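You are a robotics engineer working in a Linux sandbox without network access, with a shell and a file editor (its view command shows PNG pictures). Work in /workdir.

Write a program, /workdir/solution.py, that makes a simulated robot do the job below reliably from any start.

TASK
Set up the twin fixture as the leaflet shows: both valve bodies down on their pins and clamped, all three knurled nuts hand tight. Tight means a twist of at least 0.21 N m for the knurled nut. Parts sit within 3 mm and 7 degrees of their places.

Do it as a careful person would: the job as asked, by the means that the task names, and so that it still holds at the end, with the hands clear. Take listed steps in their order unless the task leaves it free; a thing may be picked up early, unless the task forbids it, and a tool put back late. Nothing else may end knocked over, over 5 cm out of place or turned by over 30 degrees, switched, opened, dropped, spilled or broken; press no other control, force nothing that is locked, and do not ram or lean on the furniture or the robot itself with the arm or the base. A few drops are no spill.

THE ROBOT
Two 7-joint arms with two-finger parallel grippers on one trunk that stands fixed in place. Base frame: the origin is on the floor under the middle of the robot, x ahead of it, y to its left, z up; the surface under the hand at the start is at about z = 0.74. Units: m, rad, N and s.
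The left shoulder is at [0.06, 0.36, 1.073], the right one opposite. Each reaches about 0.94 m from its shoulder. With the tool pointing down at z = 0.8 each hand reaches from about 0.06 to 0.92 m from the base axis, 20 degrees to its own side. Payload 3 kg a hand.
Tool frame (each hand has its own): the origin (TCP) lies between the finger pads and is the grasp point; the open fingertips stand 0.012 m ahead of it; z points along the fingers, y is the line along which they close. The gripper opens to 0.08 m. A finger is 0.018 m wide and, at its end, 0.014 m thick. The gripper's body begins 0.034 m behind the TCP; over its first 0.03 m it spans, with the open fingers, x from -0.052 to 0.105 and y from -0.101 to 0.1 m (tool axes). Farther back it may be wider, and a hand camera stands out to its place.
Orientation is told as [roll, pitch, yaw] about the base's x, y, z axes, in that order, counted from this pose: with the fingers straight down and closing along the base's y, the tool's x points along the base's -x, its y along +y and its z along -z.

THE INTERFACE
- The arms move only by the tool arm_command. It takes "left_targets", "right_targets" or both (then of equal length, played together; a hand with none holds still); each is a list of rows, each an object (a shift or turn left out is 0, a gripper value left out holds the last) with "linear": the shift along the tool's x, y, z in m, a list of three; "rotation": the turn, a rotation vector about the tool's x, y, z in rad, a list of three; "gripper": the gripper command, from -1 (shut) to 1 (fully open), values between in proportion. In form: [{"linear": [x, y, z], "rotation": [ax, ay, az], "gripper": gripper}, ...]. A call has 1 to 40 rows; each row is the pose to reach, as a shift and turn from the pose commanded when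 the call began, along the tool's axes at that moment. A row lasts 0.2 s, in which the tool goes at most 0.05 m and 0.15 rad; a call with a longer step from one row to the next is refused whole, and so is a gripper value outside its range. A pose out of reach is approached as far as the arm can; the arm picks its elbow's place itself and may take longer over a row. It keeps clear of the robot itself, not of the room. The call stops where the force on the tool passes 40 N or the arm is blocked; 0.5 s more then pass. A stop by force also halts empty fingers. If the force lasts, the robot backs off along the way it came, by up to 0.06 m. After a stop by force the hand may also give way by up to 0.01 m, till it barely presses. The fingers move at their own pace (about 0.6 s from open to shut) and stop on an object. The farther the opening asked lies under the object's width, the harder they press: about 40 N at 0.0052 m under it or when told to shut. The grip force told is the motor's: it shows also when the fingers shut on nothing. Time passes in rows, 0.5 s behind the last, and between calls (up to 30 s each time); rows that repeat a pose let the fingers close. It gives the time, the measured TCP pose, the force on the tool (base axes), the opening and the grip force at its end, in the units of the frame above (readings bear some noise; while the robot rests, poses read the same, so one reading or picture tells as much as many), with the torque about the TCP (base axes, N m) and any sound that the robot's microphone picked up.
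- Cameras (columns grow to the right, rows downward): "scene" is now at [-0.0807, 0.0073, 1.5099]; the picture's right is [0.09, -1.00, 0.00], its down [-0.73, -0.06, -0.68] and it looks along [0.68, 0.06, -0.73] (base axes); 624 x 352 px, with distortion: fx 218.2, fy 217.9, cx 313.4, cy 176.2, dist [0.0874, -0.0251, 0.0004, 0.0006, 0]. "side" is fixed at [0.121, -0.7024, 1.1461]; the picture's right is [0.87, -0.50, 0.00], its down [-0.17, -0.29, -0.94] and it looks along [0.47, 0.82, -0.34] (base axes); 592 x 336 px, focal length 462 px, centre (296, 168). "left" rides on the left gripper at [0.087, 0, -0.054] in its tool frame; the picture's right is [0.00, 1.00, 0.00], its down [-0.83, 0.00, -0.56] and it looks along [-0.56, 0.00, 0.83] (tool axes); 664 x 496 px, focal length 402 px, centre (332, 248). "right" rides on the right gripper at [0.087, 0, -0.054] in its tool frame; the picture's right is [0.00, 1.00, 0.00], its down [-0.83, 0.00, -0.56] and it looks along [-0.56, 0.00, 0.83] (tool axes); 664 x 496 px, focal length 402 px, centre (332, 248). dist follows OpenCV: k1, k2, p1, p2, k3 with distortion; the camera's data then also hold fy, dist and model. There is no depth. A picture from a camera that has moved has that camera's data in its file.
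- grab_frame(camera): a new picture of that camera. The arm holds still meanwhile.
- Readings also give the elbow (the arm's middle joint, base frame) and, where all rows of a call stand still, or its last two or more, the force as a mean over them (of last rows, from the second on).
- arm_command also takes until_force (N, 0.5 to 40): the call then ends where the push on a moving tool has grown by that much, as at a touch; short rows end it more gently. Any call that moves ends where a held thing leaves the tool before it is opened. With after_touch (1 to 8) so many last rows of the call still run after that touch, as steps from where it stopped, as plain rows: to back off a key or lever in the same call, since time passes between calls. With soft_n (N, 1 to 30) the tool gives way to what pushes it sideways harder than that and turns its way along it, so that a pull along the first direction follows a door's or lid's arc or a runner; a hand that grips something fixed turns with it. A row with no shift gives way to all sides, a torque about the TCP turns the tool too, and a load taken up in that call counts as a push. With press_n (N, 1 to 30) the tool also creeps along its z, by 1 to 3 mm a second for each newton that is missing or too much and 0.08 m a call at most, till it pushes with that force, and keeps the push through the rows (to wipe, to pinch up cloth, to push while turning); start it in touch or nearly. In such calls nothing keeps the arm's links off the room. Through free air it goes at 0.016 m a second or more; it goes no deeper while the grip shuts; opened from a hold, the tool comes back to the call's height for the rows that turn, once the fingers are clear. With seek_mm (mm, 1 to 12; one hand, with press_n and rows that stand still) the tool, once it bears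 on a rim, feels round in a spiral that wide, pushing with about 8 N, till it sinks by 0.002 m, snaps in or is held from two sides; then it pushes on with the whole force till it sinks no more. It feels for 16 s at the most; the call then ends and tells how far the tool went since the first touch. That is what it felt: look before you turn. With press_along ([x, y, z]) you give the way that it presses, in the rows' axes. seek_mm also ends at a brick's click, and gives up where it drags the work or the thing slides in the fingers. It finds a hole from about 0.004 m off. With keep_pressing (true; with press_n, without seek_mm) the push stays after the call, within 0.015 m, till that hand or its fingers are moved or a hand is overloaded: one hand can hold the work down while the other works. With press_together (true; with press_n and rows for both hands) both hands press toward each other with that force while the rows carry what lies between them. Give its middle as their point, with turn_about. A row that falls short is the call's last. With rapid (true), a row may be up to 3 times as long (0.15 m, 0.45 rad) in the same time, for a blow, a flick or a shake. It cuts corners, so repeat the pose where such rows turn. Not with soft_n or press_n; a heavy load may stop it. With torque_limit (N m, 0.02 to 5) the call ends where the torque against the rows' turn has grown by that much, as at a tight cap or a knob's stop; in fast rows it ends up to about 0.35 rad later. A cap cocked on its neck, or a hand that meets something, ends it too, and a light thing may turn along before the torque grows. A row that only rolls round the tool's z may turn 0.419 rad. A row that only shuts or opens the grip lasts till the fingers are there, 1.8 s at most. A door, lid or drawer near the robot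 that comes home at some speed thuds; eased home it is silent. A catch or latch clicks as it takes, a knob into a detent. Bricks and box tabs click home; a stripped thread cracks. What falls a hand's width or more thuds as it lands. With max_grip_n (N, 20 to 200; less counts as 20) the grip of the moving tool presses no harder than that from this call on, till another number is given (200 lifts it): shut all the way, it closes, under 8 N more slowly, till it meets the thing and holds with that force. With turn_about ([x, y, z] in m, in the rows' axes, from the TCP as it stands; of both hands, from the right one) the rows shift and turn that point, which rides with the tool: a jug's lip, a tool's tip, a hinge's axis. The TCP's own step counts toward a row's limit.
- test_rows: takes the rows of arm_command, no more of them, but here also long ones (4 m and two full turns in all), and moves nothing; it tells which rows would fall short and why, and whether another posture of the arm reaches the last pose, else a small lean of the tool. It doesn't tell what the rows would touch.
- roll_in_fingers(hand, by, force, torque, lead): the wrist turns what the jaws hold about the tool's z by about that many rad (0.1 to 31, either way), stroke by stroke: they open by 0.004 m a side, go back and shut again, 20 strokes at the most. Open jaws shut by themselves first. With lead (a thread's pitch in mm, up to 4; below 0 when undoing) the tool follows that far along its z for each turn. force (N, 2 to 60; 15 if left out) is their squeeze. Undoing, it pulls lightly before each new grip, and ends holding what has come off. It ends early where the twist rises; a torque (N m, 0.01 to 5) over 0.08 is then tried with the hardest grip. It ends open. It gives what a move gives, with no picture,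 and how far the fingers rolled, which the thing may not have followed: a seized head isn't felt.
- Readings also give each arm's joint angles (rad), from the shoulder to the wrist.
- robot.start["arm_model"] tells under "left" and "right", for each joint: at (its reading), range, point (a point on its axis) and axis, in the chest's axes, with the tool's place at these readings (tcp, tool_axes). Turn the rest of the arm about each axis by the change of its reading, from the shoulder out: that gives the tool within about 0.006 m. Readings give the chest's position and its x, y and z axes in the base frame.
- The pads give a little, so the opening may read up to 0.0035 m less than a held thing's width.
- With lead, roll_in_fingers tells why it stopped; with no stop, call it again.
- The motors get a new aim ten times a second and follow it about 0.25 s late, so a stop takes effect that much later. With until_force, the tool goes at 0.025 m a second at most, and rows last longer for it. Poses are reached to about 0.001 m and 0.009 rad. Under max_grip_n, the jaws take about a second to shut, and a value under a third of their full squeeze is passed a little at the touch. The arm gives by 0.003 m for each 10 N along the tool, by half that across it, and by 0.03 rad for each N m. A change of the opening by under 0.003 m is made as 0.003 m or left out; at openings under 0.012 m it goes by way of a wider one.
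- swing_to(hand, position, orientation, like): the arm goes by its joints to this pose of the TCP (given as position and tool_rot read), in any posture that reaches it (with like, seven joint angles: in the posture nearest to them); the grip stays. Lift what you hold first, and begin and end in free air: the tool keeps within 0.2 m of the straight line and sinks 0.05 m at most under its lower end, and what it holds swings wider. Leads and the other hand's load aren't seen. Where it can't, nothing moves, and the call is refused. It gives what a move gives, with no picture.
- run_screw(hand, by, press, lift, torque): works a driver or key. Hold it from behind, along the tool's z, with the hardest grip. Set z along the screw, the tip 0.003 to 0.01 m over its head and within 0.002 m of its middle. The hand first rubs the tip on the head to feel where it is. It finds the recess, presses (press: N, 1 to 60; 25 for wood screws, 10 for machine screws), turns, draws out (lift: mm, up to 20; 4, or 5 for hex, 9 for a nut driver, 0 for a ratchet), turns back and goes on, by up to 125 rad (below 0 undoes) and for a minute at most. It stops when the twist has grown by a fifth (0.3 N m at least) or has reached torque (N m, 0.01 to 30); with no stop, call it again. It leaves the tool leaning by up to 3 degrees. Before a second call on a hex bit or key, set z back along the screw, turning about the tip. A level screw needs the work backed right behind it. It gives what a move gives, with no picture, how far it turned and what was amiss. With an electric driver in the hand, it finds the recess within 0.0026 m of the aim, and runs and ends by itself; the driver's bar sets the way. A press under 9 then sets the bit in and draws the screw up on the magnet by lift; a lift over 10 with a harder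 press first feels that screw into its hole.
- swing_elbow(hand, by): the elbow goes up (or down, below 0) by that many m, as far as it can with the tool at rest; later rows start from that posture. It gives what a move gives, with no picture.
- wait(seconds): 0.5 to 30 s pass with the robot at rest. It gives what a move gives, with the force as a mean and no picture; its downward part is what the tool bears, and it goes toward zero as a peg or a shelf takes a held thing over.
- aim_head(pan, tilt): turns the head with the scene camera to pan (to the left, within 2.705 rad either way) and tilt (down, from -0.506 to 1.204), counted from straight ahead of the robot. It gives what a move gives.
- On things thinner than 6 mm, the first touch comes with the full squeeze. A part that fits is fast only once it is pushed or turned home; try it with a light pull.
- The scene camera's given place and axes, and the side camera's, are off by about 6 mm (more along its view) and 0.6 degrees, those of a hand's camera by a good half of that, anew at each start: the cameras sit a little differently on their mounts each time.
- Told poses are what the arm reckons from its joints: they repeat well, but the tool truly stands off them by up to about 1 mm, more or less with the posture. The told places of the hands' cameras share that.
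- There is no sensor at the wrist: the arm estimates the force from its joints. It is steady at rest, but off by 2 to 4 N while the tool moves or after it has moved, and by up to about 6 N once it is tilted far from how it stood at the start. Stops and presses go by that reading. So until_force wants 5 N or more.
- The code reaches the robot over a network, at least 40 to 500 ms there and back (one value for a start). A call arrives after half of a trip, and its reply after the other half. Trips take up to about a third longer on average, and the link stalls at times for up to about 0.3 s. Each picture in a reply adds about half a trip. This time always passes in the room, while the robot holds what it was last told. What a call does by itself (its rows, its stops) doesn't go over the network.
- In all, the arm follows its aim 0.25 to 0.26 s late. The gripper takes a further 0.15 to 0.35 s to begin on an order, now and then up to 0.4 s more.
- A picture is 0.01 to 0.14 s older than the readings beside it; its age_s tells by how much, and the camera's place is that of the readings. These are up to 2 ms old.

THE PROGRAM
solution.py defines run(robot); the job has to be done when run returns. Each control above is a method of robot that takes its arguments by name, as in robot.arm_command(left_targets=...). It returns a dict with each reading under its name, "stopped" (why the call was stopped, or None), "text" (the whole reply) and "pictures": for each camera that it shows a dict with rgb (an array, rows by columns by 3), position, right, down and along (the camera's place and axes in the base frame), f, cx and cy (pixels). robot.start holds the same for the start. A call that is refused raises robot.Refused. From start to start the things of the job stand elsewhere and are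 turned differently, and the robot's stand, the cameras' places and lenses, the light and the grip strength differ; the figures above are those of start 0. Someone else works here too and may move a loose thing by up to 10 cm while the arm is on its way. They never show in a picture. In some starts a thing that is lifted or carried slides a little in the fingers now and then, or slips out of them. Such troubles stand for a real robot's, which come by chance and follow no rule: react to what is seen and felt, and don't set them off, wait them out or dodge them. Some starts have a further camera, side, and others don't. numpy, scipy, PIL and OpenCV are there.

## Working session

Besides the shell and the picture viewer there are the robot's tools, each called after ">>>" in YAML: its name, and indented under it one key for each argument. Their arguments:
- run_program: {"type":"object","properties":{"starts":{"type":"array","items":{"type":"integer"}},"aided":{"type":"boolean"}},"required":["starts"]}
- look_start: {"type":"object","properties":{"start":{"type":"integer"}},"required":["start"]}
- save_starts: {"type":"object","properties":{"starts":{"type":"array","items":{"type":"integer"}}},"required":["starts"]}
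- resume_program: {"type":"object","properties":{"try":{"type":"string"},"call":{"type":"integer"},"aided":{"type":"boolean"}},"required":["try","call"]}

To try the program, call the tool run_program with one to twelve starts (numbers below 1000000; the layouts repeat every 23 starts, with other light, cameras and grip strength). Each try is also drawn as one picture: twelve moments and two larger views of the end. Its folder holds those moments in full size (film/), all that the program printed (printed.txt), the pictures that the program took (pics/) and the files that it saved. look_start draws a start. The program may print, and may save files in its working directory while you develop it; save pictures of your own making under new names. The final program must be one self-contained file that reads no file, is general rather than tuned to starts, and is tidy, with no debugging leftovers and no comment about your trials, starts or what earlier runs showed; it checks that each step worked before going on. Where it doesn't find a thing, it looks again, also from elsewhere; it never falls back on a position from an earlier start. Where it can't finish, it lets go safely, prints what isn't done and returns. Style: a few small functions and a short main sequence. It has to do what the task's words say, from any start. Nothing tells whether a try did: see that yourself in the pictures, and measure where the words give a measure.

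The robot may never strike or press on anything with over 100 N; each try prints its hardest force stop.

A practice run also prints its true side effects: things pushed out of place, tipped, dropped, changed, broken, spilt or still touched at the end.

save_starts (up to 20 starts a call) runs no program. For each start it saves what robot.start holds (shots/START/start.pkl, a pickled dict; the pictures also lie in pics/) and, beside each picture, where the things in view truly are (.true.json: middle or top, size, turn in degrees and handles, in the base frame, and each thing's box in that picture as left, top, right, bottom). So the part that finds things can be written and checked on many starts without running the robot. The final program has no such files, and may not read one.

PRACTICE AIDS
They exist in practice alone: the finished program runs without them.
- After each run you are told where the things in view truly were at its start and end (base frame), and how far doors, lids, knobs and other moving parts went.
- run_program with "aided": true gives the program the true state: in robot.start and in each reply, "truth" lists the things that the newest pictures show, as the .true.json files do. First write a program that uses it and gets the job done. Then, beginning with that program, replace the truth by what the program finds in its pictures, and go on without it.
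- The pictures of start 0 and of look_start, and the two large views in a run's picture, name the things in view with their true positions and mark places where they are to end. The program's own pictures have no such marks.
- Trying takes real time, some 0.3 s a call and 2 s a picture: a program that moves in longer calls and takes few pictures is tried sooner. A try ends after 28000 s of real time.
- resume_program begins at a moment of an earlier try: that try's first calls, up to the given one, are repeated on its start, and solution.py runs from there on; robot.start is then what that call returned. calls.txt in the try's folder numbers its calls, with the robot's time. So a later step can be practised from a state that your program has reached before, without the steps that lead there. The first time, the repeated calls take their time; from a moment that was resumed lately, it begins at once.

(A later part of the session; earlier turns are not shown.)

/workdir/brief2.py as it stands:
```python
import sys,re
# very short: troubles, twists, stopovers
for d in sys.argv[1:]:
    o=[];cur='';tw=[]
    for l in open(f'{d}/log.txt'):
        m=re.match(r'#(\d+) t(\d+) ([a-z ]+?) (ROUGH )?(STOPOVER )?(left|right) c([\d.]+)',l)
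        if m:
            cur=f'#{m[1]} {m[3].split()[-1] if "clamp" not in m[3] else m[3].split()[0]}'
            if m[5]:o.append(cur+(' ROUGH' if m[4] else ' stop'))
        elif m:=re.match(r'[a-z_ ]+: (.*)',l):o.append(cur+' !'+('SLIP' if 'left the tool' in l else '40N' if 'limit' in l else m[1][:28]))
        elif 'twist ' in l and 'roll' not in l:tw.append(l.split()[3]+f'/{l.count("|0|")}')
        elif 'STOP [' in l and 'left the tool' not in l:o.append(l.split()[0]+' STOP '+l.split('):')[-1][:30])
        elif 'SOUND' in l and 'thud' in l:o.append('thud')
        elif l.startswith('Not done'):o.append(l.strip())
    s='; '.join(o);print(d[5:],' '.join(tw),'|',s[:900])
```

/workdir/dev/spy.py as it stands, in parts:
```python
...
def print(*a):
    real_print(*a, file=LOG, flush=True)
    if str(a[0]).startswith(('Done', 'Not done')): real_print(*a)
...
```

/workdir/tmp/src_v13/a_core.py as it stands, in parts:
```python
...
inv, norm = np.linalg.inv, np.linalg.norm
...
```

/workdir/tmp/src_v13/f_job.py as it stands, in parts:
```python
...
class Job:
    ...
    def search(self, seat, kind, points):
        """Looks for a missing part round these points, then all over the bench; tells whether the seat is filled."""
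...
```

>>> run_program:
  starts: [138,140,136,143,144,145,146,147,148,149,150,152]

```text
start 138: the program ran to its end; ended at 1722 s after 735 calls; force stops 0; side effects: none; picture: runs/027_start138/film.png
truly, at the start (base frame, m): locating pin middle [0.449, 0.426, 0.757], turned -53.0 degrees; locating pin middle [0.574, 0.574, 0.757], turned -28.0 degrees; locating pin middle [0.435, -0.022, 0.757], turned 67.0 degrees; locating pin middle [0.49, 0.129, 0.757], turned 22.0 degrees; heel post middle [0.549, 0.28, 0.764], turned 95.0 degrees; valve body middle [0.522, 0.422, 0.75], turned 156.0 degrees; strap clamp middle [0.901, -0.158, 0.746], turned 54.0 degrees; heel post middle [0.704, 0.264, 0.764], turned 153.0 degrees; valve body middle [0.492, 0.203, 0.75], turned 110.0 degrees; strap clamp middle [0.498, -0.101, 0.746], turned -109.0 degrees; bridge clamp middle [0.827, -0.228, 0.748], turned -83.0 degrees; thick washer middle [0.695, -0.198, 0.763], turned -73.0 degrees; thick washer middle [0.712, -0.256, 0.763], turned -73.0 degrees; thick washer middle [0.729, -0.313, 0.763], turned -73.0 degrees; knurled nut middle [0.536, 0.087, 0.749], turned 170.0 degrees; knurled nut middle [0.483, -0.243, 0.749], turned 94.0 degrees
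truly, at the end (base frame, m): locating pin middle [0.64, 0.128, 0.765], turned -101.0 degrees; locating pin middle [0.64, 0.172, 0.765], turned 158.0 degrees; locating pin middle [0.64, 0.028, 0.765], turned 35.0 degrees; locating pin middle [0.64, 0.072, 0.765], turned 6.0 degrees; heel post middle [0.64, 0.234, 0.772], turned 79.0 degrees; valve body middle [0.641, 0.15, 0.78], turned 90.0 degrees; strap clamp middle [0.641, 0.212, 0.796], turned -90.0 degrees; heel post middle [0.64, -0.034, 0.772], turned 89.0 degrees; valve body middle [0.64, 0.05, 0.78], turned 90.0 degrees; strap clamp middle [0.64, -0.011, 0.796], turned 91.0 degrees; bridge clamp middle [0.641, 0.1, 0.793], turned -90.0 degrees; thick washer middle [0.639, 0.203, 0.804], turned -90.0 degrees; thick washer middle [0.641, 0.099, 0.804], turned -30.0 degrees; thick washer middle [0.64, -0.004, 0.804], turned -43.0 degrees; knurled nut middle [0.64, 0.204, 0.816], turned 165.0 degrees; knurled nut middle [0.64, -0.004, 0.816], turned 132.0 degrees
Done: all parts are seated and the nuts are tight.

start 140: the program ran to its end; ended at 1767 s after 633 calls; force stops 0; side effects: fx heel2 on the floor; picture: runs/027_start140/film.png
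truly, at the start (base frame, m): locating pin middle [0.496, 0.006, 0.757], turned -99.0 degrees; locating pin middle [0.772, 0.211, 0.757], turned 153.0 degrees; locating pin middle [0.748, 0.284, 0.757], turned -75.0 degrees; locating pin middle [0.504, 0.077, 0.749], turned -90.0 degrees; heel post middle [0.542, 0.42, 0.764], turned -148.0 degrees; valve body middle [0.435, 0.144, 0.75], turned 123.0 degrees; strap clamp middle [0.625, -0.514, 0.746], turned 163.0 degrees; heel post middle [0.473, 0.379, 0.764], turned -138.0 degrees; valve body middle [0.431, -0.028, 0.75], turned 165.0 degrees; strap clamp middle [0.421, -0.557, 0.746], turned -37.0 degrees; bridge clamp middle [0.486, -0.273, 0.748], turned 82.0 degrees; thick washer middle [0.651, -0.296, 0.763], turned -83.0 degrees; thick washer middle [0.658, -0.355, 0.763], turned -83.0 degrees; thick washer middle [0.666, -0.415, 0.763], turned -83.0 degrees; knurled nut middle [0.424, -0.117, 0.749], turned -1.0 degrees; knurled nut middle [0.514, -0.432, 0.749], turned 84.0 degrees
truly, at the end (base frame, m): locating pin middle [0.59, 0.022, 0.765], turned -163.0 degrees; locating pin middle [0.59, -0.122, 0.765], turned 101.0 degrees; locating pin middle [0.59, -0.022, 0.765], turned 125.0 degrees; heel post middle [0.59, -0.184, 0.772], turned 154.0 degrees; valve body middle [0.59, -0.001, 0.78], turned 90.0 degrees; strap clamp middle [0.625, -0.514, 0.746], turned 163.0 degrees; heel post middle [-0.421, 0.777, 0.008], turned 69.0 degrees; valve body middle [0.59, -0.101, 0.78], turned 90.0 degrees; strap clamp middle [0.421, -0.557, 0.746], turned -37.0 degrees; bridge clamp middle [0.486, -0.273, 0.748], turned 82.0 degrees; thick washer middle [0.651, -0.296, 0.763], turned -83.0 degrees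; thick washer middle [0.658, -0.355, 0.763], turned -83.0 degrees; thick washer middle [0.666, -0.415, 0.763], turned -83.0 degrees; knurled nut middle [0.424, -0.117, 0.749], turned -1.0 degrees; knurled nut middle [0.514, -0.432, 0.749], turned 84.0 degrees; knurled nut middle [0.888, -0.421, 0.749], turned 14.0 degrees
Not done, still to be seated: heel post, bridge clamp, strap clamp, strap clamp, washer, washer, washer, knurled nut, knurled nut, knurled nut

start 136: the program ran to its end; ended at 939 s after 201 calls; force stops 0; side effects: none; picture: runs/027_start136/film.png
truly, at the start (base frame, m): locating pin middle [0.835, -0.106, 0.757], turned -57.0 degrees; locating pin middle [0.613, 0.143, 0.757], turned -31.0 degrees; locating pin middle [0.584, -0.082, 0.757], turned -136.0 degrees; locating pin middle [0.868, 0.088, 0.757], turned -82.0 degrees; heel post middle [0.569, 0.407, 0.764], turned 138.0 degrees; valve body middle [0.624, 0.316, 0.75], turned -70.0 degrees; strap clamp middle [0.636, -0.382, 0.746], turned -91.0 degrees; heel post middle [0.703, 0.165, 0.764], turned 25.0 degrees; valve body middle [0.58, 0.005, 0.75], turned -151.0 degrees; strap clamp middle [0.606, -0.249, 0.746], turned -90.0 degrees; bridge clamp middle [0.785, -0.53, 0.748], turned -5.0 degrees; thick washer middle [0.84, -0.243, 0.763], turned -86.0 degrees; thick washer middle [0.845, -0.303, 0.763], turned -86.0 degrees; thick washer middle [0.849, -0.363, 0.763], turned -86.0 degrees; knurled nut middle [0.759, -0.272, 0.749], turned -24.0 degrees; knurled nut middle [0.594, -0.176, 0.749], turned -154.0 degrees
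truly, at the end (base frame, m): locating pin middle [0.824, -0.189, 0.749], turned -10.0 degrees; locating pin middle [0.74, -0.078, 0.765], turned -30.0 degrees; locating pin middle [0.74, -0.122, 0.765], turned -153.0 degrees; locating pin middle [0.74, -0.022, 0.765], turned -96.0 degrees; heel post middle [0.569, 0.407, 0.764], turned 138.0 degrees; valve body middle [0.624, 0.316, 0.75], turned -70.0 degrees; strap clamp middle [0.636, -0.382, 0.746], turned -91.0 degrees; heel post middle [0.703, 0.165, 0.764], turned 25.0 degrees; valve body middle [0.58, 0.005, 0.75], turned -151.0 degrees; strap clamp middle [0.606, -0.249, 0.746], turned -90.0 degrees; bridge clamp middle [0.785, -0.53, 0.748], turned -5.0 degrees; thick washer middle [0.62, -0.53, 0.742], turned -86.0 degrees; thick washer middle [0.845, -0.303, 0.763], turned -86.0 degrees; thick washer middle [0.849, -0.363, 0.763], turned -86.0 degrees; knurled nut middle [0.759, -0.272, 0.749], turned -24.0 degrees; knurled nut middle [0.594, -0.176, 0.749], turned -154.0 degrees
Not done, still to be seated: locating pin, valve body, valve body, heel post, heel post, bridge clamp, strap clamp, strap clamp, washer, washer, washer, knurled nut, knurled nut, knurled nut

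start 143: the program ran to its end; ended at 1307 s after 457 calls; force stops 1, the hardest at 40 N; side effects: none; picture: runs/027_start143/film.png
truly, at the start (base frame, m): locating pin middle [0.572, 0.402, 0.757], turned -24.0 degrees; locating pin middle [0.443, 0.305, 0.757], turned -116.0 degrees; locating pin middle [0.852, 0.399, 0.757], turned 135.0 degrees; locating pin middle [0.486, 0.034, 0.757], turned 156.0 degrees; heel post middle [0.472, 0.264, 0.764], turned -78.0 degrees; valve body middle [0.488, 0.521, 0.75], turned -81.0 degrees; strap clamp middle [0.549, -0.435, 0.746], turned -175.0 degrees; heel post middle [0.483, 0.078, 0.764], turned -115.0 degrees; valve body middle [0.76, 0.527, 0.75], turned -132.0 degrees; strap clamp middle [0.54, -0.305, 0.746], turned 110.0 degrees; bridge clamp middle [0.532, 0.037, 0.748], turned -101.0 degrees; thick washer middle [0.784, -0.195, 0.763], turned -67.0 degrees; thick washer middle [0.808, -0.25, 0.763], turned -67.0 degrees; thick washer middle [0.832, -0.305, 0.763], turned -67.0 degrees; knurled nut middle [0.817, -0.388, 0.749], turned 164.0 degrees; knurled nut middle [0.518, -0.101, 0.749], turned -123.0 degrees
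truly, at the end (base frame, m): locating pin middle [0.64, 0.122, 0.765], turned -55.0 degrees; locating pin middle [0.64, 0.022, 0.765], turned -87.0 degrees; locating pin middle [0.64, 0.078, 0.765], turned 89.0 degrees; locating pin middle [0.64, -0.022, 0.765], turned 166.0 degrees; heel post middle [0.64, 0.184, 0.772], turned -94.0 degrees; valve body middle [0.64, -0.001, 0.78], turned -90.0 degrees; strap clamp middle [0.64, -0.061, 0.796], turned 90.0 degrees; heel post middle [0.64, -0.084, 0.772], turned -130.0 degrees; valve body middle [0.64, 0.101, 0.78], turned 90.0 degrees; strap clamp middle [0.64, 0.161, 0.796], turned -90.0 degrees; bridge clamp middle [0.64, 0.05, 0.793], turned -90.0 degrees; thick washer middle [0.64, 0.154, 0.804], turned -31.0 degrees; thick washer middle [0.64, 0.049, 0.804], turned -38.0 degrees; thick washer middle [0.639, -0.054, 0.804], turned -37.0 degrees; knurled nut middle [0.64, -0.054, 0.816], turned -149.0 degrees; knurled nut middle [0.64, 0.154, 0.816], turned -12.0 degrees
Done: all parts are seated and the nuts are tight.

start 144: the program ran to its end; ended at 1848 s after 686 calls; force stops 0; side effects: none; picture: runs/027_start144/film.png
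truly, at the start (base frame, m): locating pin middle [0.738, 0.326, 0.757], turned 26.0 degrees; locating pin middle [0.442, 0.107, 0.757], turned 13.0 degrees; locating pin middle [0.547, -0.017, 0.749], turned -89.0 degrees; locating pin middle [0.79, 0.208, 0.757], turned 87.0 degrees; heel post middle [0.536, 0.361, 0.748], turned -94.0 degrees; valve body middle [0.488, 0.251, 0.75], turned -85.0 degrees; strap clamp middle [0.498, -0.351, 0.746], turned 70.0 degrees; heel post middle [0.448, 0.439, 0.764], turned 17.0 degrees; valve body middle [0.751, 0.033, 0.75], turned 177.0 degrees; strap clamp middle [0.461, -0.073, 0.746], turned -118.0 degrees; bridge clamp middle [0.519, -0.144, 0.748], turned -167.0 degrees; thick washer middle [0.775, -0.29, 0.763], turned -106.0 degrees; thick washer middle [0.759, -0.347, 0.763], turned -106.0 degrees; thick washer middle [0.742, -0.405, 0.763], turned -106.0 degrees; knurled nut middle [0.664, -0.242, 0.749], turned 83.0 degrees; knurled nut middle [0.564, -0.262, 0.749], turned -136.0 degrees
truly, at the end (base frame, m): locating pin middle [0.64, 0.028, 0.765], turned -1.0 degrees; locating pin middle [0.64, -0.072, 0.765], turned 29.0 degrees; locating pin middle [0.64, 0.072, 0.765], turned 77.0 degrees; locating pin middle [0.64, -0.028, 0.765], turned 72.0 degrees; heel post middle [0.64, 0.134, 0.772], turned 12.0 degrees; valve body middle [0.64, 0.051, 0.78], turned -90.0 degrees; strap clamp middle [0.64, -0.11, 0.796], turned 90.0 degrees; heel post middle [0.64, -0.134, 0.772], turned -73.0 degrees; valve body middle [0.64, -0.05, 0.78], turned 90.0 degrees; strap clamp middle [0.64, 0.112, 0.796], turned -90.0 degrees; bridge clamp middle [0.641, 0.001, 0.793], turned -90.0 degrees; thick washer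 middle [0.64, 0.104, 0.804], turned -77.0 degrees; thick washer middle [0.64, 0.0, 0.804], turned -60.0 degrees; thick washer middle [0.64, -0.105, 0.804], turned -60.0 degrees; knurled nut middle [0.64, 0.104, 0.816], turned 174.0 degrees; knurled nut middle [0.64, -0.104, 0.816], turned -88.0 degrees
Done: all parts are seated and the nuts are tight.

start 145: the program ran to its end; ended at 1504 s after 517 calls; force stops 0; side effects: none; picture: runs/027_start145/film.png
truly, at the start (base frame, m): locating pin middle [0.562, 0.437, 0.757], turned 114.0 degrees; locating pin middle [0.516, 0.505, 0.757], turned 126.0 degrees; locating pin middle [0.769, 0.303, 0.757], turned 61.0 degrees; locating pin middle [0.543, 0.158, 0.749], turned -87.0 degrees; heel post middle [0.78, 0.499, 0.764], turned -142.0 degrees; valve body middle [0.488, 0.342, 0.75], turned 59.0 degrees; strap clamp middle [0.551, -0.088, 0.746], turned -142.0 degrees; heel post middle [0.775, 0.181, 0.764], turned -159.0 degrees; valve body middle [0.566, 0.635, 0.75], turned 136.0 degrees; strap clamp middle [0.679, -0.194, 0.746], turned -108.0 degrees; bridge clamp middle [0.596, -0.371, 0.748], turned -147.0 degrees; thick washer middle [0.758, 0.015, 0.763], turned -87.0 degrees; thick washer middle [0.761, -0.045, 0.763], turned -87.0 degrees; thick washer middle [0.764, -0.105, 0.763], turned -87.0 degrees; knurled nut middle [0.548, -0.219, 0.749], turned -127.0 degrees; knurled nut middle [0.511, -0.008, 0.749], turned 153.0 degrees
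truly, at the end (base frame, m): locating pin middle [0.64, 0.122, 0.765], turned 69.0 degrees; locating pin middle [0.64, 0.178, 0.765], turned 49.0 degrees; locating pin middle [0.64, 0.078, 0.765], turned 16.0 degrees; locating pin middle [0.64, 0.222, 0.765], turned 153.0 degrees; heel post middle [0.64, 0.284, 0.772], turned 158.0 degrees; valve body middle [0.64, 0.1, 0.78], turned 90.0 degrees; strap clamp middle [0.64, 0.04, 0.796], turned 91.0 degrees; heel post middle [0.64, 0.016, 0.772], turned 167.0 degrees; valve body middle [0.64, 0.2, 0.78], turned 90.0 degrees; strap clamp middle [0.641, 0.26, 0.796], turned -90.0 degrees; bridge clamp middle [0.64, 0.15, 0.793], turned -90.0 degrees; thick washer middle [0.64, 0.253, 0.804], turned -28.0 degrees; thick washer middle [0.64, 0.149, 0.804], turned -29.0 degrees; thick washer middle [0.639, 0.046, 0.804], turned -43.0 degrees; knurled nut middle [0.64, 0.046, 0.816], turned 51.0 degrees; knurled nut middle [0.64, 0.15, 0.816], turned -101.0 degrees
Done: all parts are seated and the nuts are tight.

start 146: the program ran to its end; ended at 1366 s after 606 calls; force stops 0; side effects: none; picture: runs/027_start146/film.png
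truly, at the start (base frame, m): locating pin middle [0.588, 0.517, 0.757], turned -103.0 degrees; locating pin middle [0.412, 0.07, 0.757], turned 140.0 degrees; locating pin middle [0.455, -0.057, 0.757], turned 160.0 degrees; locating pin middle [0.716, 0.216, 0.757], turned 43.0 degrees; heel post middle [0.727, 0.128, 0.764], turned -178.0 degrees; valve body middle [0.508, 0.411, 0.75], turned 101.0 degrees; strap clamp middle [0.544, -0.417, 0.746], turned 34.0 degrees; heel post middle [0.712, -0.002, 0.764], turned 172.0 degrees; valve body middle [0.46, 0.252, 0.75], turned -27.0 degrees; strap clamp middle [0.428, -0.283, 0.746], turned -90.0 degrees; bridge clamp middle [0.534, -0.156, 0.748], turned 18.0 degrees; thick washer middle [0.697, -0.187, 0.763], turned -125.0 degrees; thick washer middle [0.662, -0.236, 0.763], turned -125.0 degrees; thick washer middle [0.628, -0.285, 0.763], turned -125.0 degrees; knurled nut middle [0.495, 0.115, 0.749], turned 105.0 degrees; knurled nut middle [0.546, -0.285, 0.749], turned -131.0 degrees
truly, at the end (base frame, m): locating pin middle [0.59, 0.122, 0.765], turned -149.0 degrees; locating pin middle [0.59, 0.022, 0.765], turned 126.0 degrees; locating pin middle [0.59, -0.022, 0.765], turned 175.0 degrees; locating pin middle [0.59, 0.078, 0.765], turned 29.0 degrees; heel post middle [0.59, 0.184, 0.772], turned 119.0 degrees; valve body middle [0.591, 0.1, 0.78], turned 90.0 degrees; strap clamp middle [0.59, -0.06, 0.796], turned 90.0 degrees; heel post middle [0.59, -0.084, 0.772], turned -142.0 degrees; valve body middle [0.59, -0.001, 0.78], turned -90.0 degrees; strap clamp middle [0.59, 0.161, 0.796], turned -89.0 degrees; bridge clamp middle [0.59, 0.051, 0.793], turned 90.0 degrees; thick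 washer middle [0.591, 0.154, 0.804], turned -80.0 degrees; thick washer middle [0.59, 0.049, 0.804], turned -78.0 degrees; thick washer middle [0.59, -0.054, 0.804], turned -78.0 degrees; knurled nut middle [0.59, 0.154, 0.816], turned 97.0 degrees; knurled nut middle [0.59, -0.054, 0.816], turned -26.0 degrees
Done: all parts are seated and the nuts are tight.

start 147: the program ran to its end; ended at 1514 s after 632 calls; force stops 0; side effects: none; picture: runs/027_start147/film.png
truly, at the start (base frame, m): locating pin middle [0.817, 0.299, 0.757], turned -76.0 degrees; locating pin middle [0.598, 0.197, 0.757], turned 122.0 degrees; locating pin middle [0.769, 0.485, 0.757], turned 141.0 degrees; locating pin middle [0.852, 0.381, 0.757], turned 110.0 degrees; heel post middle [0.52, 0.163, 0.764], turned -110.0 degrees; valve body middle [0.79, 0.195, 0.75], turned 71.0 degrees; strap clamp middle [0.565, 0.088, 0.746], turned -97.0 degrees; heel post middle [0.485, 0.254, 0.764], turned 159.0 degrees; valve body middle [0.537, 0.455, 0.75], turned -102.0 degrees; strap clamp middle [0.516, -0.374, 0.746], turned 0.0 degrees; bridge clamp middle [0.854, -0.41, 0.748], turned -158.0 degrees; thick washer middle [0.761, -0.169, 0.763], turned -63.0 degrees; thick washer middle [0.789, -0.222, 0.763], turned -63.0 degrees; thick washer middle [0.816, -0.275, 0.763], turned -63.0 degrees; knurled nut middle [0.567, -0.266, 0.749], turned -158.0 degrees; knurled nut middle [0.783, 0.07, 0.749], turned 150.0 degrees
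truly, at the end (base frame, m): locating pin middle [0.69, 0.022, 0.765], turned -91.0 degrees; locating pin middle [0.69, -0.022, 0.765], turned 91.0 degrees; locating pin middle [0.69, 0.122, 0.765], turned 125.0 degrees; locating pin middle [0.69, 0.078, 0.765], turned 36.0 degrees; heel post middle [0.69, -0.084, 0.772], turned -122.0 degrees; valve body middle [0.69, 0.1, 0.78], turned -90.0 degrees; strap clamp middle [0.691, 0.161, 0.796], turned -90.0 degrees; heel post middle [0.69, 0.184, 0.772], turned 144.0 degrees; valve body middle [0.69, -0.001, 0.78], turned -91.0 degrees; strap clamp middle [0.69, -0.061, 0.796], turned 92.0 degrees; bridge clamp middle [0.69, 0.049, 0.793], turned -90.0 degrees; thick washer middle [0.69, 0.153, 0.804], turned -120.0 degrees; thick washer middle [0.69, 0.049, 0.804], turned -46.0 degrees; thick washer middle [0.69, -0.054, 0.804], turned -75.0 degrees; knurled nut middle [0.69, 0.05, 0.816], turned -166.0 degrees; knurled nut middle [0.69, 0.154, 0.816], turned -41.0 degrees
Done: all parts are seated and the nuts are tight.

start 148: the program ran to its end; ended at 1248 s after 399 calls; force stops 0; side effects: none; picture: runs/027_start148/film.png
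truly, at the start (base frame, m): locating pin middle [0.599, 0.501, 0.757], turned 38.0 degrees; locating pin middle [0.51, 0.49, 0.757], turned 153.0 degrees; locating pin middle [0.714, 0.307, 0.757], turned -47.0 degrees; locating pin middle [0.449, 0.138, 0.749], turned 91.0 degrees; heel post middle [0.378, 0.493, 0.764], turned -177.0 degrees; valve body middle [0.412, 0.321, 0.75], turned -103.0 degrees; strap clamp middle [0.5, -0.266, 0.746], turned 163.0 degrees; heel post middle [0.365, 0.017, 0.764], turned 36.0 degrees; valve body middle [0.404, 0.194, 0.75], turned 163.0 degrees; strap clamp middle [0.681, -0.425, 0.746], turned 161.0 degrees; bridge clamp middle [0.442, -0.391, 0.748], turned -52.0 degrees; thick washer middle [0.647, -0.232, 0.763], turned -110.0 degrees; thick washer middle [0.627, -0.288, 0.763], turned -110.0 degrees; thick washer middle [0.607, -0.345, 0.763], turned -110.0 degrees; knurled nut middle [0.656, -0.012, 0.749], turned 144.0 degrees; knurled nut middle [0.386, -0.098, 0.749], turned 149.0 degrees
truly, at the end (base frame, m): locating pin middle [0.54, 0.028, 0.765], turned 8.0 degrees; locating pin middle [0.54, -0.028, 0.765], turned 126.0 degrees; locating pin middle [0.54, -0.072, 0.765], turned -105.0 degrees; locating pin middle [0.54, 0.072, 0.765], turned -97.0 degrees; heel post middle [0.54, 0.134, 0.772], turned 122.0 degrees; valve body middle [0.541, 0.05, 0.78], turned -90.0 degrees; strap clamp middle [0.541, 0.111, 0.796], turned -89.0 degrees; heel post middle [0.54, -0.134, 0.772], turned 19.0 degrees; valve body middle [0.54, -0.051, 0.78], turned 90.0 degrees; strap clamp middle [0.541, -0.11, 0.796], turned 90.0 degrees; bridge clamp middle [0.54, 0.0, 0.793], turned 90.0 degrees; thick washer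 middle [0.54, -0.105, 0.804], turned -111.0 degrees; knurled nut middle [0.54, 0.104, 0.816], turned -112.0 degrees; knurled nut middle [0.54, 0.0, 0.816], turned -136.0 degrees; knurled nut middle [0.54, -0.104, 0.816], turned 43.0 degrees
Done: all parts are seated and the nuts are tight.

start 149: the program ran to its end; ended at 1491 s after 570 calls; force stops 0; side effects: none; picture: runs/027_start149/film.png
truly, at the start (base frame, m): locating pin middle [0.712, 0.304, 0.757], turned 53.0 degrees; locating pin middle [0.64, 0.337, 0.749], turned 113.0 degrees; locating pin middle [0.785, 0.01, 0.757], turned -120.0 degrees; locating pin middle [0.547, 0.442, 0.757], turned 171.0 degrees; heel post middle [0.803, 0.222, 0.764], turned -37.0 degrees; valve body middle [0.572, 0.201, 0.75], turned -69.0 degrees; strap clamp middle [0.527, -0.078, 0.746], turned 121.0 degrees; heel post middle [0.801, 0.442, 0.764], turned 17.0 degrees; valve body middle [0.789, 0.14, 0.75], turned -131.0 degrees; strap clamp middle [0.592, -0.175, 0.746], turned 135.0 degrees; bridge clamp middle [0.498, 0.13, 0.748], turned -92.0 degrees; thick washer middle [0.838, -0.147, 0.763], turned -96.0 degrees; thick washer middle [0.832, -0.207, 0.763], turned -96.0 degrees; thick washer middle [0.825, -0.267, 0.763], turned -96.0 degrees; knurled nut middle [0.749, -0.236, 0.749], turned 81.0 degrees; knurled nut middle [0.599, -0.323, 0.749], turned -122.0 degrees
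truly, at the end (base frame, m): locating pin middle [0.69, 0.172, 0.765], turned 165.0 degrees; locating pin middle [0.69, 0.128, 0.765], turned -105.0 degrees; locating pin middle [0.69, 0.028, 0.765], turned -136.0 degrees; locating pin middle [0.69, 0.072, 0.765], turned 126.0 degrees; heel post middle [0.69, -0.034, 0.772], turned 37.0 degrees; valve body middle [0.691, 0.15, 0.78], turned -90.0 degrees; strap clamp middle [0.691, 0.21, 0.796], turned -90.0 degrees; heel post middle [0.69, 0.234, 0.772], turned -14.0 degrees; valve body middle [0.69, 0.049, 0.78], turned -90.0 degrees; strap clamp middle [0.69, -0.011, 0.796], turned 91.0 degrees; bridge clamp middle [0.69, 0.099, 0.793], turned -90.0 degrees; thick washer middle [0.69, 0.203, 0.804], turned -60.0 degrees; thick washer middle [0.69, 0.099, 0.804], turned -30.0 degrees; knurled nut middle [0.69, 0.204, 0.816], turned -122.0 degrees; knurled nut middle [0.69, 0.1, 0.816], turned -99.0 degrees; knurled nut middle [0.69, -0.004, 0.816], turned -8.0 degrees
Done: all parts are seated and the nuts are tight.

start 150: the program ran to its end; ended at 1388 s after 608 calls; force stops 1, the hardest at 40 N; side effects: none; picture: runs/027_start150/film.png
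truly, at the start (base frame, m): locating pin middle [0.718, 0.335, 0.757], turned 29.0 degrees; locating pin middle [0.647, 0.17, 0.757], turned -32.0 degrees; locating pin middle [0.475, 0.169, 0.757], turned -80.0 degrees; locating pin middle [0.761, 0.466, 0.757], turned 13.0 degrees; heel post middle [0.651, 0.013, 0.764], turned -122.0 degrees; valve body middle [0.357, 0.218, 0.75], turned 103.0 degrees; strap clamp middle [0.49, -0.201, 0.746], turned 7.0 degrees; heel post middle [0.676, 0.328, 0.764], turned -137.0 degrees; valve body middle [0.363, 0.399, 0.75], turned 78.0 degrees; strap clamp middle [0.356, -0.216, 0.746], turned 55.0 degrees; bridge clamp middle [0.349, -0.089, 0.748], turned 113.0 degrees; thick washer middle [0.662, -0.223, 0.763], turned -101.0 degrees; thick washer middle [0.651, -0.281, 0.763], turned -101.0 degrees; thick washer middle [0.639, -0.34, 0.763], turned -101.0 degrees; knurled nut middle [0.432, 0.034, 0.749], turned 17.0 degrees; knurled nut middle [0.421, -0.033, 0.749], turned 107.0 degrees
truly, at the end (base frame, m): locating pin middle [0.54, 0.078, 0.765], turned 0.0 degrees; locating pin middle [0.54, 0.022, 0.765], turned -89.0 degrees; locating pin middle [0.54, -0.022, 0.765], turned -76.0 degrees; locating pin middle [0.54, 0.122, 0.765], turned -21.0 degrees; heel post middle [0.54, -0.084, 0.772], turned -65.0 degrees; valve body middle [0.54, 0.0, 0.78], turned 90.0 degrees; strap clamp middle [0.541, 0.162, 0.796], turned -89.0 degrees; heel post middle [0.54, 0.184, 0.772], turned -166.0 degrees; valve body middle [0.541, 0.1, 0.78], turned 90.0 degrees; strap clamp middle [0.541, -0.061, 0.796], turned 90.0 degrees; bridge clamp middle [0.54, 0.049, 0.793], turned 90.0 degrees; thick washer middle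 [0.54, 0.05, 0.804], turned -70.0 degrees; thick washer middle [0.54, -0.055, 0.804], turned -55.0 degrees; knurled nut middle [0.54, 0.154, 0.816], turned -14.0 degrees; knurled nut middle [0.54, 0.05, 0.816], turned 149.0 degrees; knurled nut middle [0.54, -0.054, 0.816], turned -144.0 degrees
Done: all parts are seated and the nuts are tight.

start 152: the program ran to its end; ended at 1067 s after 299 calls; force stops 0; side effects: none; picture: runs/027_start152/film.png
truly, at the start (base frame, m): locating pin middle [0.502, 0.386, 0.757], turned 177.0 degrees; locating pin middle [0.77, 0.588, 0.757], turned -165.0 degrees; locating pin middle [0.761, 0.165, 0.757], turned 6.0 degrees; locating pin middle [0.761, 0.344, 0.757], turned -86.0 degrees; heel post middle [0.765, 0.527, 0.764], turned -87.0 degrees; valve body middle [0.518, 0.264, 0.75], turned 106.0 degrees; strap clamp middle [0.815, -0.192, 0.746], turned 101.0 degrees; heel post middle [0.894, 0.58, 0.764], turned -85.0 degrees; valve body middle [0.454, 0.539, 0.75], turned 75.0 degrees; strap clamp middle [0.484, 0.111, 0.746], turned 13.0 degrees; bridge clamp middle [0.607, -0.08, 0.748], turned -53.0 degrees; thick washer middle [0.674, -0.07, 0.763], turned -91.0 degrees; thick washer middle [0.673, -0.13, 0.763], turned -91.0 degrees; thick washer middle [0.672, -0.19, 0.763], turned -91.0 degrees; knurled nut middle [0.751, -0.225, 0.749], turned 145.0 degrees; knurled nut middle [0.536, -0.07, 0.749], turned -58.0 degrees
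truly, at the end (base frame, m): locating pin middle [0.64, 0.122, 0.765], turned 144.0 degrees; locating pin middle [0.64, 0.178, 0.765], turned 165.0 degrees; locating pin middle [0.64, 0.078, 0.765], turned -24.0 degrees; locating pin middle [0.64, 0.222, 0.765], turned -138.0 degrees; heel post middle [0.64, 0.016, 0.772], turned -130.0 degrees; valve body middle [0.641, 0.1, 0.78], turned 90.0 degrees; strap clamp middle [0.815, -0.192, 0.746], turned 101.0 degrees; heel post middle [0.95, 0.604, 0.748], turned -122.0 degrees; valve body middle [0.64, 0.2, 0.78], turned 90.0 degrees; strap clamp middle [0.484, 0.111, 0.746], turned 13.0 degrees; bridge clamp middle [0.607, -0.08, 0.748], turned -53.0 degrees; thick washer middle [0.674, -0.07, 0.763], turned -91.0 degrees; thick washer middle [0.673, -0.13, 0.763], turned -91.0 degrees; thick washer middle [0.672, -0.19, 0.763], turned -91.0 degrees; knurled nut middle [0.751, -0.225, 0.749], turned 145.0 degrees; knurled nut middle [0.536, -0.07, 0.749], turned -58.0 degrees
Not done, still to be seated: heel post, bridge clamp, strap clamp, strap clamp, washer, washer, washer, knurled nut, knurled nut, knurled nut
```

```bash
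cd /workdir; python3 brief2.py runs/027_* | cut -c1-700
```

```text
027_start136  | #37 pin !the grip missed; #76 pin stop; #100 washer stop; Not done, still to be seated: locating pin, valve body, valve body, heel post, heel post, bridge clamp, strap clamp, strap clamp, washer, washer, washer, knurled nut, knurled nut, knurled nut
027_start138 0.45/8 0.31/8 0.25/8 | #62 pin !it slipped out of the finger; #79 pin !SLIP; #94 pin !SLIP; #109 pin !it has slid too far in the f; #135 pin stop; #135 pin !something is in the way; #152 pin stop; #163 pin stop; #251 strap stop; #276 strap stop
027_start140  | #36 pin !it is not where it was seen; #71 pin stop; #95 pin ROUGH; #105 pin stop; #155 post !SLIP; thud; thud; #196 post !SLIP; Not done, still to be seated: heel post, bridge clamp, strap clamp, strap clamp, washer, washer, washer, knurled nut, knurled nut, knurled nut
027_start143 0.44/8 0.47/2 0.46/1 | #374 STOP  the force on the tool passed 
027_start144 0.42/8 0.42/8 0.40/8 | #73 pin stop; #86 pin !the grip missed; #119 pin stop; #132 pin stop; #132 pin !SLIP
027_start145 0.47/1 0.46/2 0.47/3 | #75 pin stop; #111 body !it would not go down; #202 strap stop; #265 nut !SLIP; #297 nut !SLIP
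027_start146 0.42/8 0.30/8 0.34/8 | 
027_start147 0.41/8 0.42/8 0.35/8 | #98 body stop; #148 bridge !the grip missed
027_start148 0.47/1 0.49/1 0.47/1 | #74 pin stop; #151 bridge !SLIP; #232 washer !SLIP
027_start149 0.41/8 0.48/3 0.46/2 | #48 pin !the grip missed; #75 pin stop; #100 pin stop; #100 pin !SLIP; #115 pin stop; #295 nut stop
027_start150 0.40/8 0.35/8 0.38/8 | #599 STOP  the force on the tool passed 
027_start152  | #48 pin !SLIP; #63 pin ROUGH; #98 pin stop; #109 pin stop; #145 body !it would not go down; #194 post !SLIP; Not done, still to be seated: heel post, bridge clamp, strap clamp, strap clamp, washer, washer, washer, knurled nut, knurled nut, knurled nut
```

```bash
cd /workdir && grep -vE "seated False" runs/027_start152/log.txt | sed -n '/heel post/,$p' | cut -c1-230 | head -50
```

```text
#181 t468 heel post left c0.9 w16 (0.766,0.527,0.039) y-17 p5 st0.658 w0.3 -> (0.640,0.015,0.047) y-60 p5 st0.607 w0.3
#183 t474    located [-0.2 -0.1  0. ] 0.0deg sc 0.95 loose 11 
#189 t493    in hand [-0.2  0.4 -0.1] [-0.  -0.5 -0. ] sc 0.95 w 15.1 
#190 t497    feel False [ 0.6 -0.1  0.1] F [1.4, -0.2, 4.0]
#193 t500    seated True [-0. -0. -0.] 0.92 
#194 t500 heel post left c5.8 w16 (0.891,0.579,0.039) y16 p-25 st0.707 w0.8 -> (0.639,0.287,0.047) y-75 p-25 st0.481 w-0.4
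#196 t511    located [-0.5 -0.1  0. ] 0.0deg sc 0.99 loose 10 
#200 t520    STOP [875.9 526.6 790.9] 0.0 stopped in row 6 (left hand): the held thing left the tool; the commanded pose is now the measured one
heel post: stopped in row 6 (left hand): the held thing left the tool; the commanded pose is now the measured one
#208 t533    stray [(array([309.6, 453.6, -12.1]), 0.5, 90)]
#208 t533    search -> False [(array([949.2, 603.8, 748.3]), 0.5, 0)] TRUE []
#214 t564    stray [(array([310.1, 453.5, -12.1]), 0.47, 90)]
#214 t564    search -> False [(array([949.7, 603.7, 748.3]), 0.47, 0)] TRUE []
#220 t602    stray [(array([309.8, 453.8, -12.1]), 0.45, 90)]
#220 t602    search -> False [(array([949.4, 604. , 748.3]), 0.45, 0)] TRUE []
#226 t638    stray [(array([309.7, 453.5, -12.1]), 0.45, 90)]
#226 t638    search -> False [(array([949.3, 603.7, 748.3]), 0.45, 0)] TRUE []
#232 t671    stray [(array([309.9, 453.5, -12.1]), 0.45, 90)]
#232 t671    search -> False [(array([949.5, 603.7, 748.3]), 0.45, 0)] TRUE []
#238 t708    stray [(array([310. , 453.6, -12.1]), 0.44, 90)]
#238 t708    search -> False [(array([949.6, 603.8, 748.3]), 0.44, 0)] TRUE []
#244 t742    stray []
#244 t742    search -> False [(array([949.7, 603.6, 748.3]), 0.89, 0)] TRUE []
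#250 t778    stray [(array([310.1, 453.5, -12.1]), 0.45, 90)]
#250 t778    search -> False [(array([949.7, 603.6, 748.3]), 0.45, 0)] TRUE []
#256 t812    stray [(array([310. , 453.8, -12.1]), 0.5, 90)]
#256 t812    search -> False [(array([949.5, 604. , 748.3]), 0.5, 0)] TRUE []
#262 t850    stray [(array([310.1, 453.7, -12.1]), 0.51, 90)]
#262 t850    search -> False [(array([949.7, 603.8, 748.3]), 0.51, 0)] TRUE []
#268 t882    stray [(array([309.9, 453.6, -12.1]), 0.46, 90)]
#268 t882    search -> False [(array([949.5, 603.8, 748.3]), 0.46, 0)] TRUE []
#274 t917    stray []
#274 t917    search -> False [(array([949.3, 604. , 748.3]), 0.9, 0)] TRUE []
#280 t948    stray [(array([309.9, 453.5, -12.1]), 0.46, 90)]
#280 t948    search -> False [(array([949.5, 603.7, 748.3]), 0.46, 0)] TRUE []
#286 t980    stray [(array([309.9, 453.6, -12.1]), 0.44, 90)]
#286 t980    search -> False [(array([949.5, 603.7, 748.3]), 0.44, 0)] TRUE []
#292 t1017    stray [(array([310.1, 453.7, -12.1]), 0.52, 90)]
#292 t1017    search -> False [(array([949.6, 603.9, 748.3]), 0.52, 0)] TRUE []
#298 t1054    stray []
#298 t1054    search -> False [(array([949.1, 603.7, 748.3]), 0.85, 0)] TRUE []
Not done, still to be seated: heel post, bridge clamp, strap clamp, strap clamp, washer, washer, washer, knurled nut, knurled nut, knurled nut
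#299 t1066 end
```

```bash
cd /workdir && grep -vE "seated False" runs/027_start140/log.txt | sed -n '/heel post/,$p' | cut -c1-230 | head -32; echo; echo; grep -vE "seated False" runs/027_start136/log.txt | cut -c1-260 | head -50
```

```text
#155 t441 heel post left c0.9 w16 (0.473,0.379,0.039) y-16 p5 st0.352 w0.5 -> (0.588,-0.185,0.047) y-120 p5 st0.680 w-0.5
#157 t447    located [ 0.2 -0.2  0. ] 0.0deg sc 0.97 loose 11 
#161 t456    STOP [481.  273.8 791.9] 0.0 stopped in row 10 (left hand): the held thing left the tool; the commanded pose is now the measured one
heel post: stopped in row 10 (left hand): the held thing left the tool; the commanded pose is now the measured one
#162 t458    SOUND heard thud
#163 t459    SOUND heard thud
#169 t471    stray [(array([-47.9, 469.7,   4.5]), 0.95, 0)]
#176 t489    stray [(array([-47.9, 469.7,   4.5]), 0.95, 0)]
#194 t530    search -> False [(array([540.7, 419.4, 764.4]), 0.96, 1)] TRUE []
#196 t547 heel post left c0.9 w16 (0.541,0.419,0.039) y-45 p5 st0.417 w-0.1 -> (0.588,-0.185,0.047) y-120 p5 st0.680 w-0.5
#198 t552    located [0.3 0.3 0. ] 0.0deg sc 0.97 loose 10 
#203 t570    STOP [ 531.  -183.7  810.8] 0.0 stopped in row 8 (left hand): the held thing left the tool; the commanded pose is now the measured one
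heel post: stopped in row 8 (left hand): the held thing left the tool; the commanded pose is now the measured one
#212 t593    stray [(array([ -82.6, -120.6,    4.5]), 0.94, 0)]
#218 t613    stray [(array([ -82.6, -120.6,    4.5]), 0.94, 0)]
#236 t655    search -> False [(array([ 505.5, -169.9,  764.4]), 0.98, 1)] TRUE []
#237 t655 heel post right c0.4 w16 (0.505,-0.170,0.039) y60 p-0 st0.406 w-0.1 -> (0.588,-0.184,0.047) y75 p-0 st0.475 w0.2
#239 t674    located [ 0.5 -0.6  0. ] 0.0deg sc 0.98 loose 10 
#244 t685    in hand [ 0.1  0.2 -0. ] [ 0.3 -0.3  0. ] sc 0.82 w 15.2 
#245 t689    feel True [-0.2 -0.6 -0.6] F [-0.5, -1.4, 2.0]
#248 t692    seated True [ 0.3 -0.2 -0. ] 0.89 
#254 t705    stray []
#272 t748    search -> False [] TRUE []
#278 t770    stray []
#296 t814    search -> False [] TRUE []
#302 t839    stray []
#320 t882    search -> False [] TRUE []
#326 t907    stray []
#344 t949    search -> False [] TRUE []
#350 t972    stray []
#368 t1015    search -> False [] TRUE []
#374 t1038    stray []


#35 t66 survey [741.  -49.7 759.9   0.    0.    0.2] [array([-2.6, -0.1,  2.3, -0.1, -0.1, -0.2]), array([-3.3, -3.5,  6.1,  0.1, -0.1,  0.2])] [ 1.  -0.9 -0.4  0.   0.   0.2] leaflet 20 [('loca', 4), ('valv', 2), ('heel', 2), ('brid', 1), ('stra', 2), ('wash'
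#37 t101 locating pin right c4.0 w8 (0.837,-0.105,0.037) y-180 p10 st0.705 w2.0 -> (0.742,-0.121,0.045) y45 p10 st0.672 w-0.3
#39 t109    located [-1.7 -0.3  0. ] 0.0deg sc 0.90 loose 17 
locating pin: the grip missed
#50 t134    stray [(array([-127.4,  193.3,   -3. ]), 0.91, 0), (array([128.4, 137.3,  -3. ]), 0.87, 0), (array([-156.1,  -31.7,   -3. ]), 0.81, 0), (array([  84. , -139.2,  -11.1]), 0.89, 90)]
#50 t134    search -> False [(array([613. , 143.2, 756.9]), 0.91, 1), (array([868.9,  87.9, 756.9]), 0.87, 1), (array([585. , -81.8, 756.9]), 0.81, 1), (array([ 825.3, -188.7,  748.9]), 0.89, 0)] TRUE []
#51 t134 locating pin right c0.5 w8 (0.585,-0.082,0.037) y75 p-0 st0.514 w0.0 -> (0.741,-0.122,0.045) y60 p-0 st0.639 w-0.1
#53 t149    located [-0.3  0.   0. ] 0.0deg sc 0.94 loose 17 
#58 t160    in hand [ 0.2 -0.1 -0. ] [ 0.3  0.2 -0. ] sc 0.87 w 7.1 
#59 t164    feel False [ 0.3  0.9 -0.5] F [-1.7, -1.7, 2.8]
#62 t167    seated True [ 0.3  0.3 -0.1] 0.89 
#63 t167 locating pin right c0.6 w8 (0.613,0.143,0.037) y74 p-0 st0.666 w-0.2 -> (0.741,-0.078,0.045) y75 p-0 st0.654 w0.1
#65 t172    located [-0.1  0.1  0. ] 0.0deg sc 0.95 loose 16 
#70 t185    in hand [-0.4 -0.7 -0.1] [-0.1  0.1 -0. ] sc 0.78 w 7.1 
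#71 t189    feel False [ 0.4  0.9 -0.1] F [-4.3, -2.1, 4.8]
#74 t192    seated True [ 0.1  0.5 -0.1] 0.79 
#76 t223 locating pin STOPOVER left c8.5 w8 (0.866,0.089,0.038) y-15 p-25 st0.699 w0.9 -> (0.579,0.152,0.038) y-60 p-25 st0.430 w0.1
#78 t231    located [-0.6  0.1  0. ] 0.0deg sc 0.96 loose 15 
#83 t243    in hand [ 0.1 -0.3  1.1] [ 0.  -0.3 -0. ] sc 0.73 w 6.8 
#84 t246    feel True [-1.3 -0.7  0.3] F [-0.3, 0.3, -0.2]
#88 t255 locating pin right c1.0 w8 (0.580,0.150,0.037) y90 p5 st0.659 w0.0 -> (0.741,-0.021,0.045) y120 p5 st0.676 w0.9
#90 t263    located [-0.6 -0.5  0. ] 0.0deg sc 0.95 loose 15 
#95 t274    in hand [ 0.2 -0.1 -0.1] [0.2 0.3 0. ] sc 0.90 w 7.1 
#96 t278    feel False [ 0.6  1.  -0.2] F [-3.0, -3.2, 3.8]
#99 t282    seated True [ 0.2 -0.  -0.1] 0.9 
#100 t282 washer STOPOVER right c8.5 w23 (0.843,-0.243,0.033) y30 p-0 st0.710 w-0.4 -> (0.622,-0.530,0.012) y30 p-0 st0.512 w0.0
#102 t309    located [-0.3  0.3  0. ] 0.0deg sc 0.85 loose 14 
#107 t322    in hand [0.7 0.5 0.2] [ 0.1 -1.2  0. ] sc 0.82 w 21.8 
#108 t324    feel False [ 0.3  0.9 -0.1] F [-3.9, -0.7, 6.0]
#116 t354    stray [(array([  84.1, -139. ,  -11.1]), 0.96, 90)]
#116 t354    search -> False [(array([ 825.4, -188.5,  748.9]), 0.96, 0)] TRUE []
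#122 t392    stray [(array([  84.1, -138.8,  -11.1]), 0.87, 90)]
#122 t392    search -> False [(array([ 825.5, -188.3,  748.9]), 0.87, 0)] TRUE []
#128 t426    stray [(array([  84.1, -138.9,  -11.1]), 0.92, 90)]
#128 t426    search -> False [(array([ 825.4, -188.4,  748.9]), 0.92, 0)] TRUE []
#134 t464    stray [(array([  84.2, -138.9,  -11.1]), 0.91, 90)]
#134 t464    search -> False [(array([ 825.6, -188.3,  748.9]), 0.91, 0)] TRUE []
#140 t504    stray [(array([  84.2, -138.9,  -11.1]), 0.92, 90)]
#140 t504    search -> False [(array([ 825.5, -188.4,  748.9]), 0.92, 0)] TRUE []
#146 t548    stray [(array([  84. , -138.9,  -11.1]), 0.9, 90)]
#146 t548    search -> False [(array([ 825.4, -188.4,  748.9]), 0.9, 0)] TRUE []
#152 t585    stray [(array([  84.1, -139. ,  -11.1]), 0.93, 90)]
#152 t585    search -> False [(array([ 825.5, -188.5,  748.9]), 0.93, 0)] TRUE []
#158 t628    stray [(array([  84. , -138.9,  -11.1]), 0.94, 90)]
#158 t628    search -> False [(array([ 825.4, -188.3,  748.9]), 0.94, 0)] TRUE []
#164 t672    stray [(array([  84.2, -138.9,  -11.1]), 0.96, 90)]
#164 t672    search -> False [(array([ 825.5, -188.4,  748.9]), 0.96, 0)] TRUE []
#170 t715    stray [(array([  84. , -139. ,  -11.1]), 0.94, 90)]
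#170 t715    search -> False [(array([ 825.4, -188.5,  748.9]), 0.94, 0)] TRUE []
#176 t756    stray [(array([  84. , -138.9,  -11.1]), 0.91, 90)]
```

```bash
cd /workdir && cat > t75.py <<'E'
import re,glob,numpy as np,collections
n=collections.Counter();sl=collections.Counter()
for d in sorted(glob.glob('runs/019_*')+glob.glob('runs/02[2347]_*')):
    L=open(d+'/log.txt').read().splitlines();cur=None
    for i,l in enumerate(L):
        m=re.match(r'#(\d+) t(\d+) ([a-z ]+?) (ROUGH )?(STOPOVER )?(left|right) c[\d.]+ w(\d+) \(([-\d.,]+)\) y(-?\d+) p(-?\d+)',l)
        if m:cur=m;n[m[3]]+=1
        s=re.search(r'STOP \[([-\d. ]+)\].*row (\d+).*left the tool',l)
        if s:
            p=np.array(s[1].split(),float);k=cur[3];sl[k]+=1
            r=next(x for x in L[i:] if 'search ->' in x);P=[(np.array(a.split(','),float),u) for a,u in re.findall(r'array\(\[([^\]]+)\]\), [\d.]+, (-?\d)',r)]
            q=min(P,key=lambda e:np.linalg.norm(e[0][:2]-p[:2])) if P else (p*np.nan,'?')
            if k in('heel post','locating pin'):print(d[5:8],d[-3:],k,'w',cur[7],'pitch',cur[10],'at',p.round(),'from take %.0f'%np.linalg.norm(np.array(cur[8].split(','),float)[:2]*1e3-p[:2]),'went',(q[0]-p)[:2].round(),'up',q[1])
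print({k:(sl[k],n[k]) for k in n})
E
python3 t75.py
```

```text
019 102 locating pin w 8 pitch -0 at [477. 217. 790.] from take 276 went [ 4. 40.] up 1
019 102 locating pin w 8 pitch -0 at [468.  71. 809.] from take 192 went [ -5. -21.] up 1
022 113 locating pin w 8 pitch 10 at [ 749. -120.  810.] from take 87 went [ 7. -1.] up 1
022 119 heel post w 16 pitch -0 at [631. 201. 812.] from take 281 went [-11.  29.] up 1
022 120 locating pin w 8 pitch -5 at [832. 369. 807.] from take 36 went [ -3. -10.] up 0
022 120 locating pin w 8 pitch -0 at [502. -39. 790.] from take 94 went [-16. -19.] up 1
023 127 locating pin w 8 pitch -0 at [486.  53. 809.] from take 116 went [-13.  21.] up 1
024 138 locating pin w 8 pitch -0 at [517. 119. 808.] from take 28 went [-24.   9.] up 1
024 142 locating pin w 18 pitch -25 at [720. 109. 791.] from take 4 went [ 8. -9.] up 0
027 138 locating pin w 8 pitch -0 at [641. 128. 800.] from take 355 went [-67. 448.] up 1
027 138 locating pin w 8 pitch -0 at [571. 444. 809.] from take 132 went [ 0. 27.] up 1
027 138 locating pin w 8 pitch -0 at [641. 172. 811.] from take 307 went [-11.  -0.] up 1
027 140 heel post w 16 pitch 5 at [481. 274. 792.] from take 106 went [ 60. 146.] up 1
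027 140 heel post w 16 pitch 5 at [ 531. -184.  811.] from take 603 went [-26.  14.] up 1
027 144 locating pin w 8 pitch 50 at [713. 297. 794.] from take 375 went [ -6. -11.] up 1
027 149 locating pin w 18 pitch -0 at [631.  50. 788.] from take 297 went [-28.  -1.] up 0
027 152 locating pin w 8 pitch -0 at [669. 165. 856.] from take 203 went [-20.  10.] up 0
027 152 heel post w 16 pitch -25 at [876. 527. 791.] from take 55 went [73. 77.] up 0
{'locating pin': (14, 358), 'valve body': (0, 123), 'heel post': (4, 128), 'bridge clamp': (3, 63), 'strap clamp': (1, 137), 'washer': (3, 181), 'knurled nut': (5, 191)}
```

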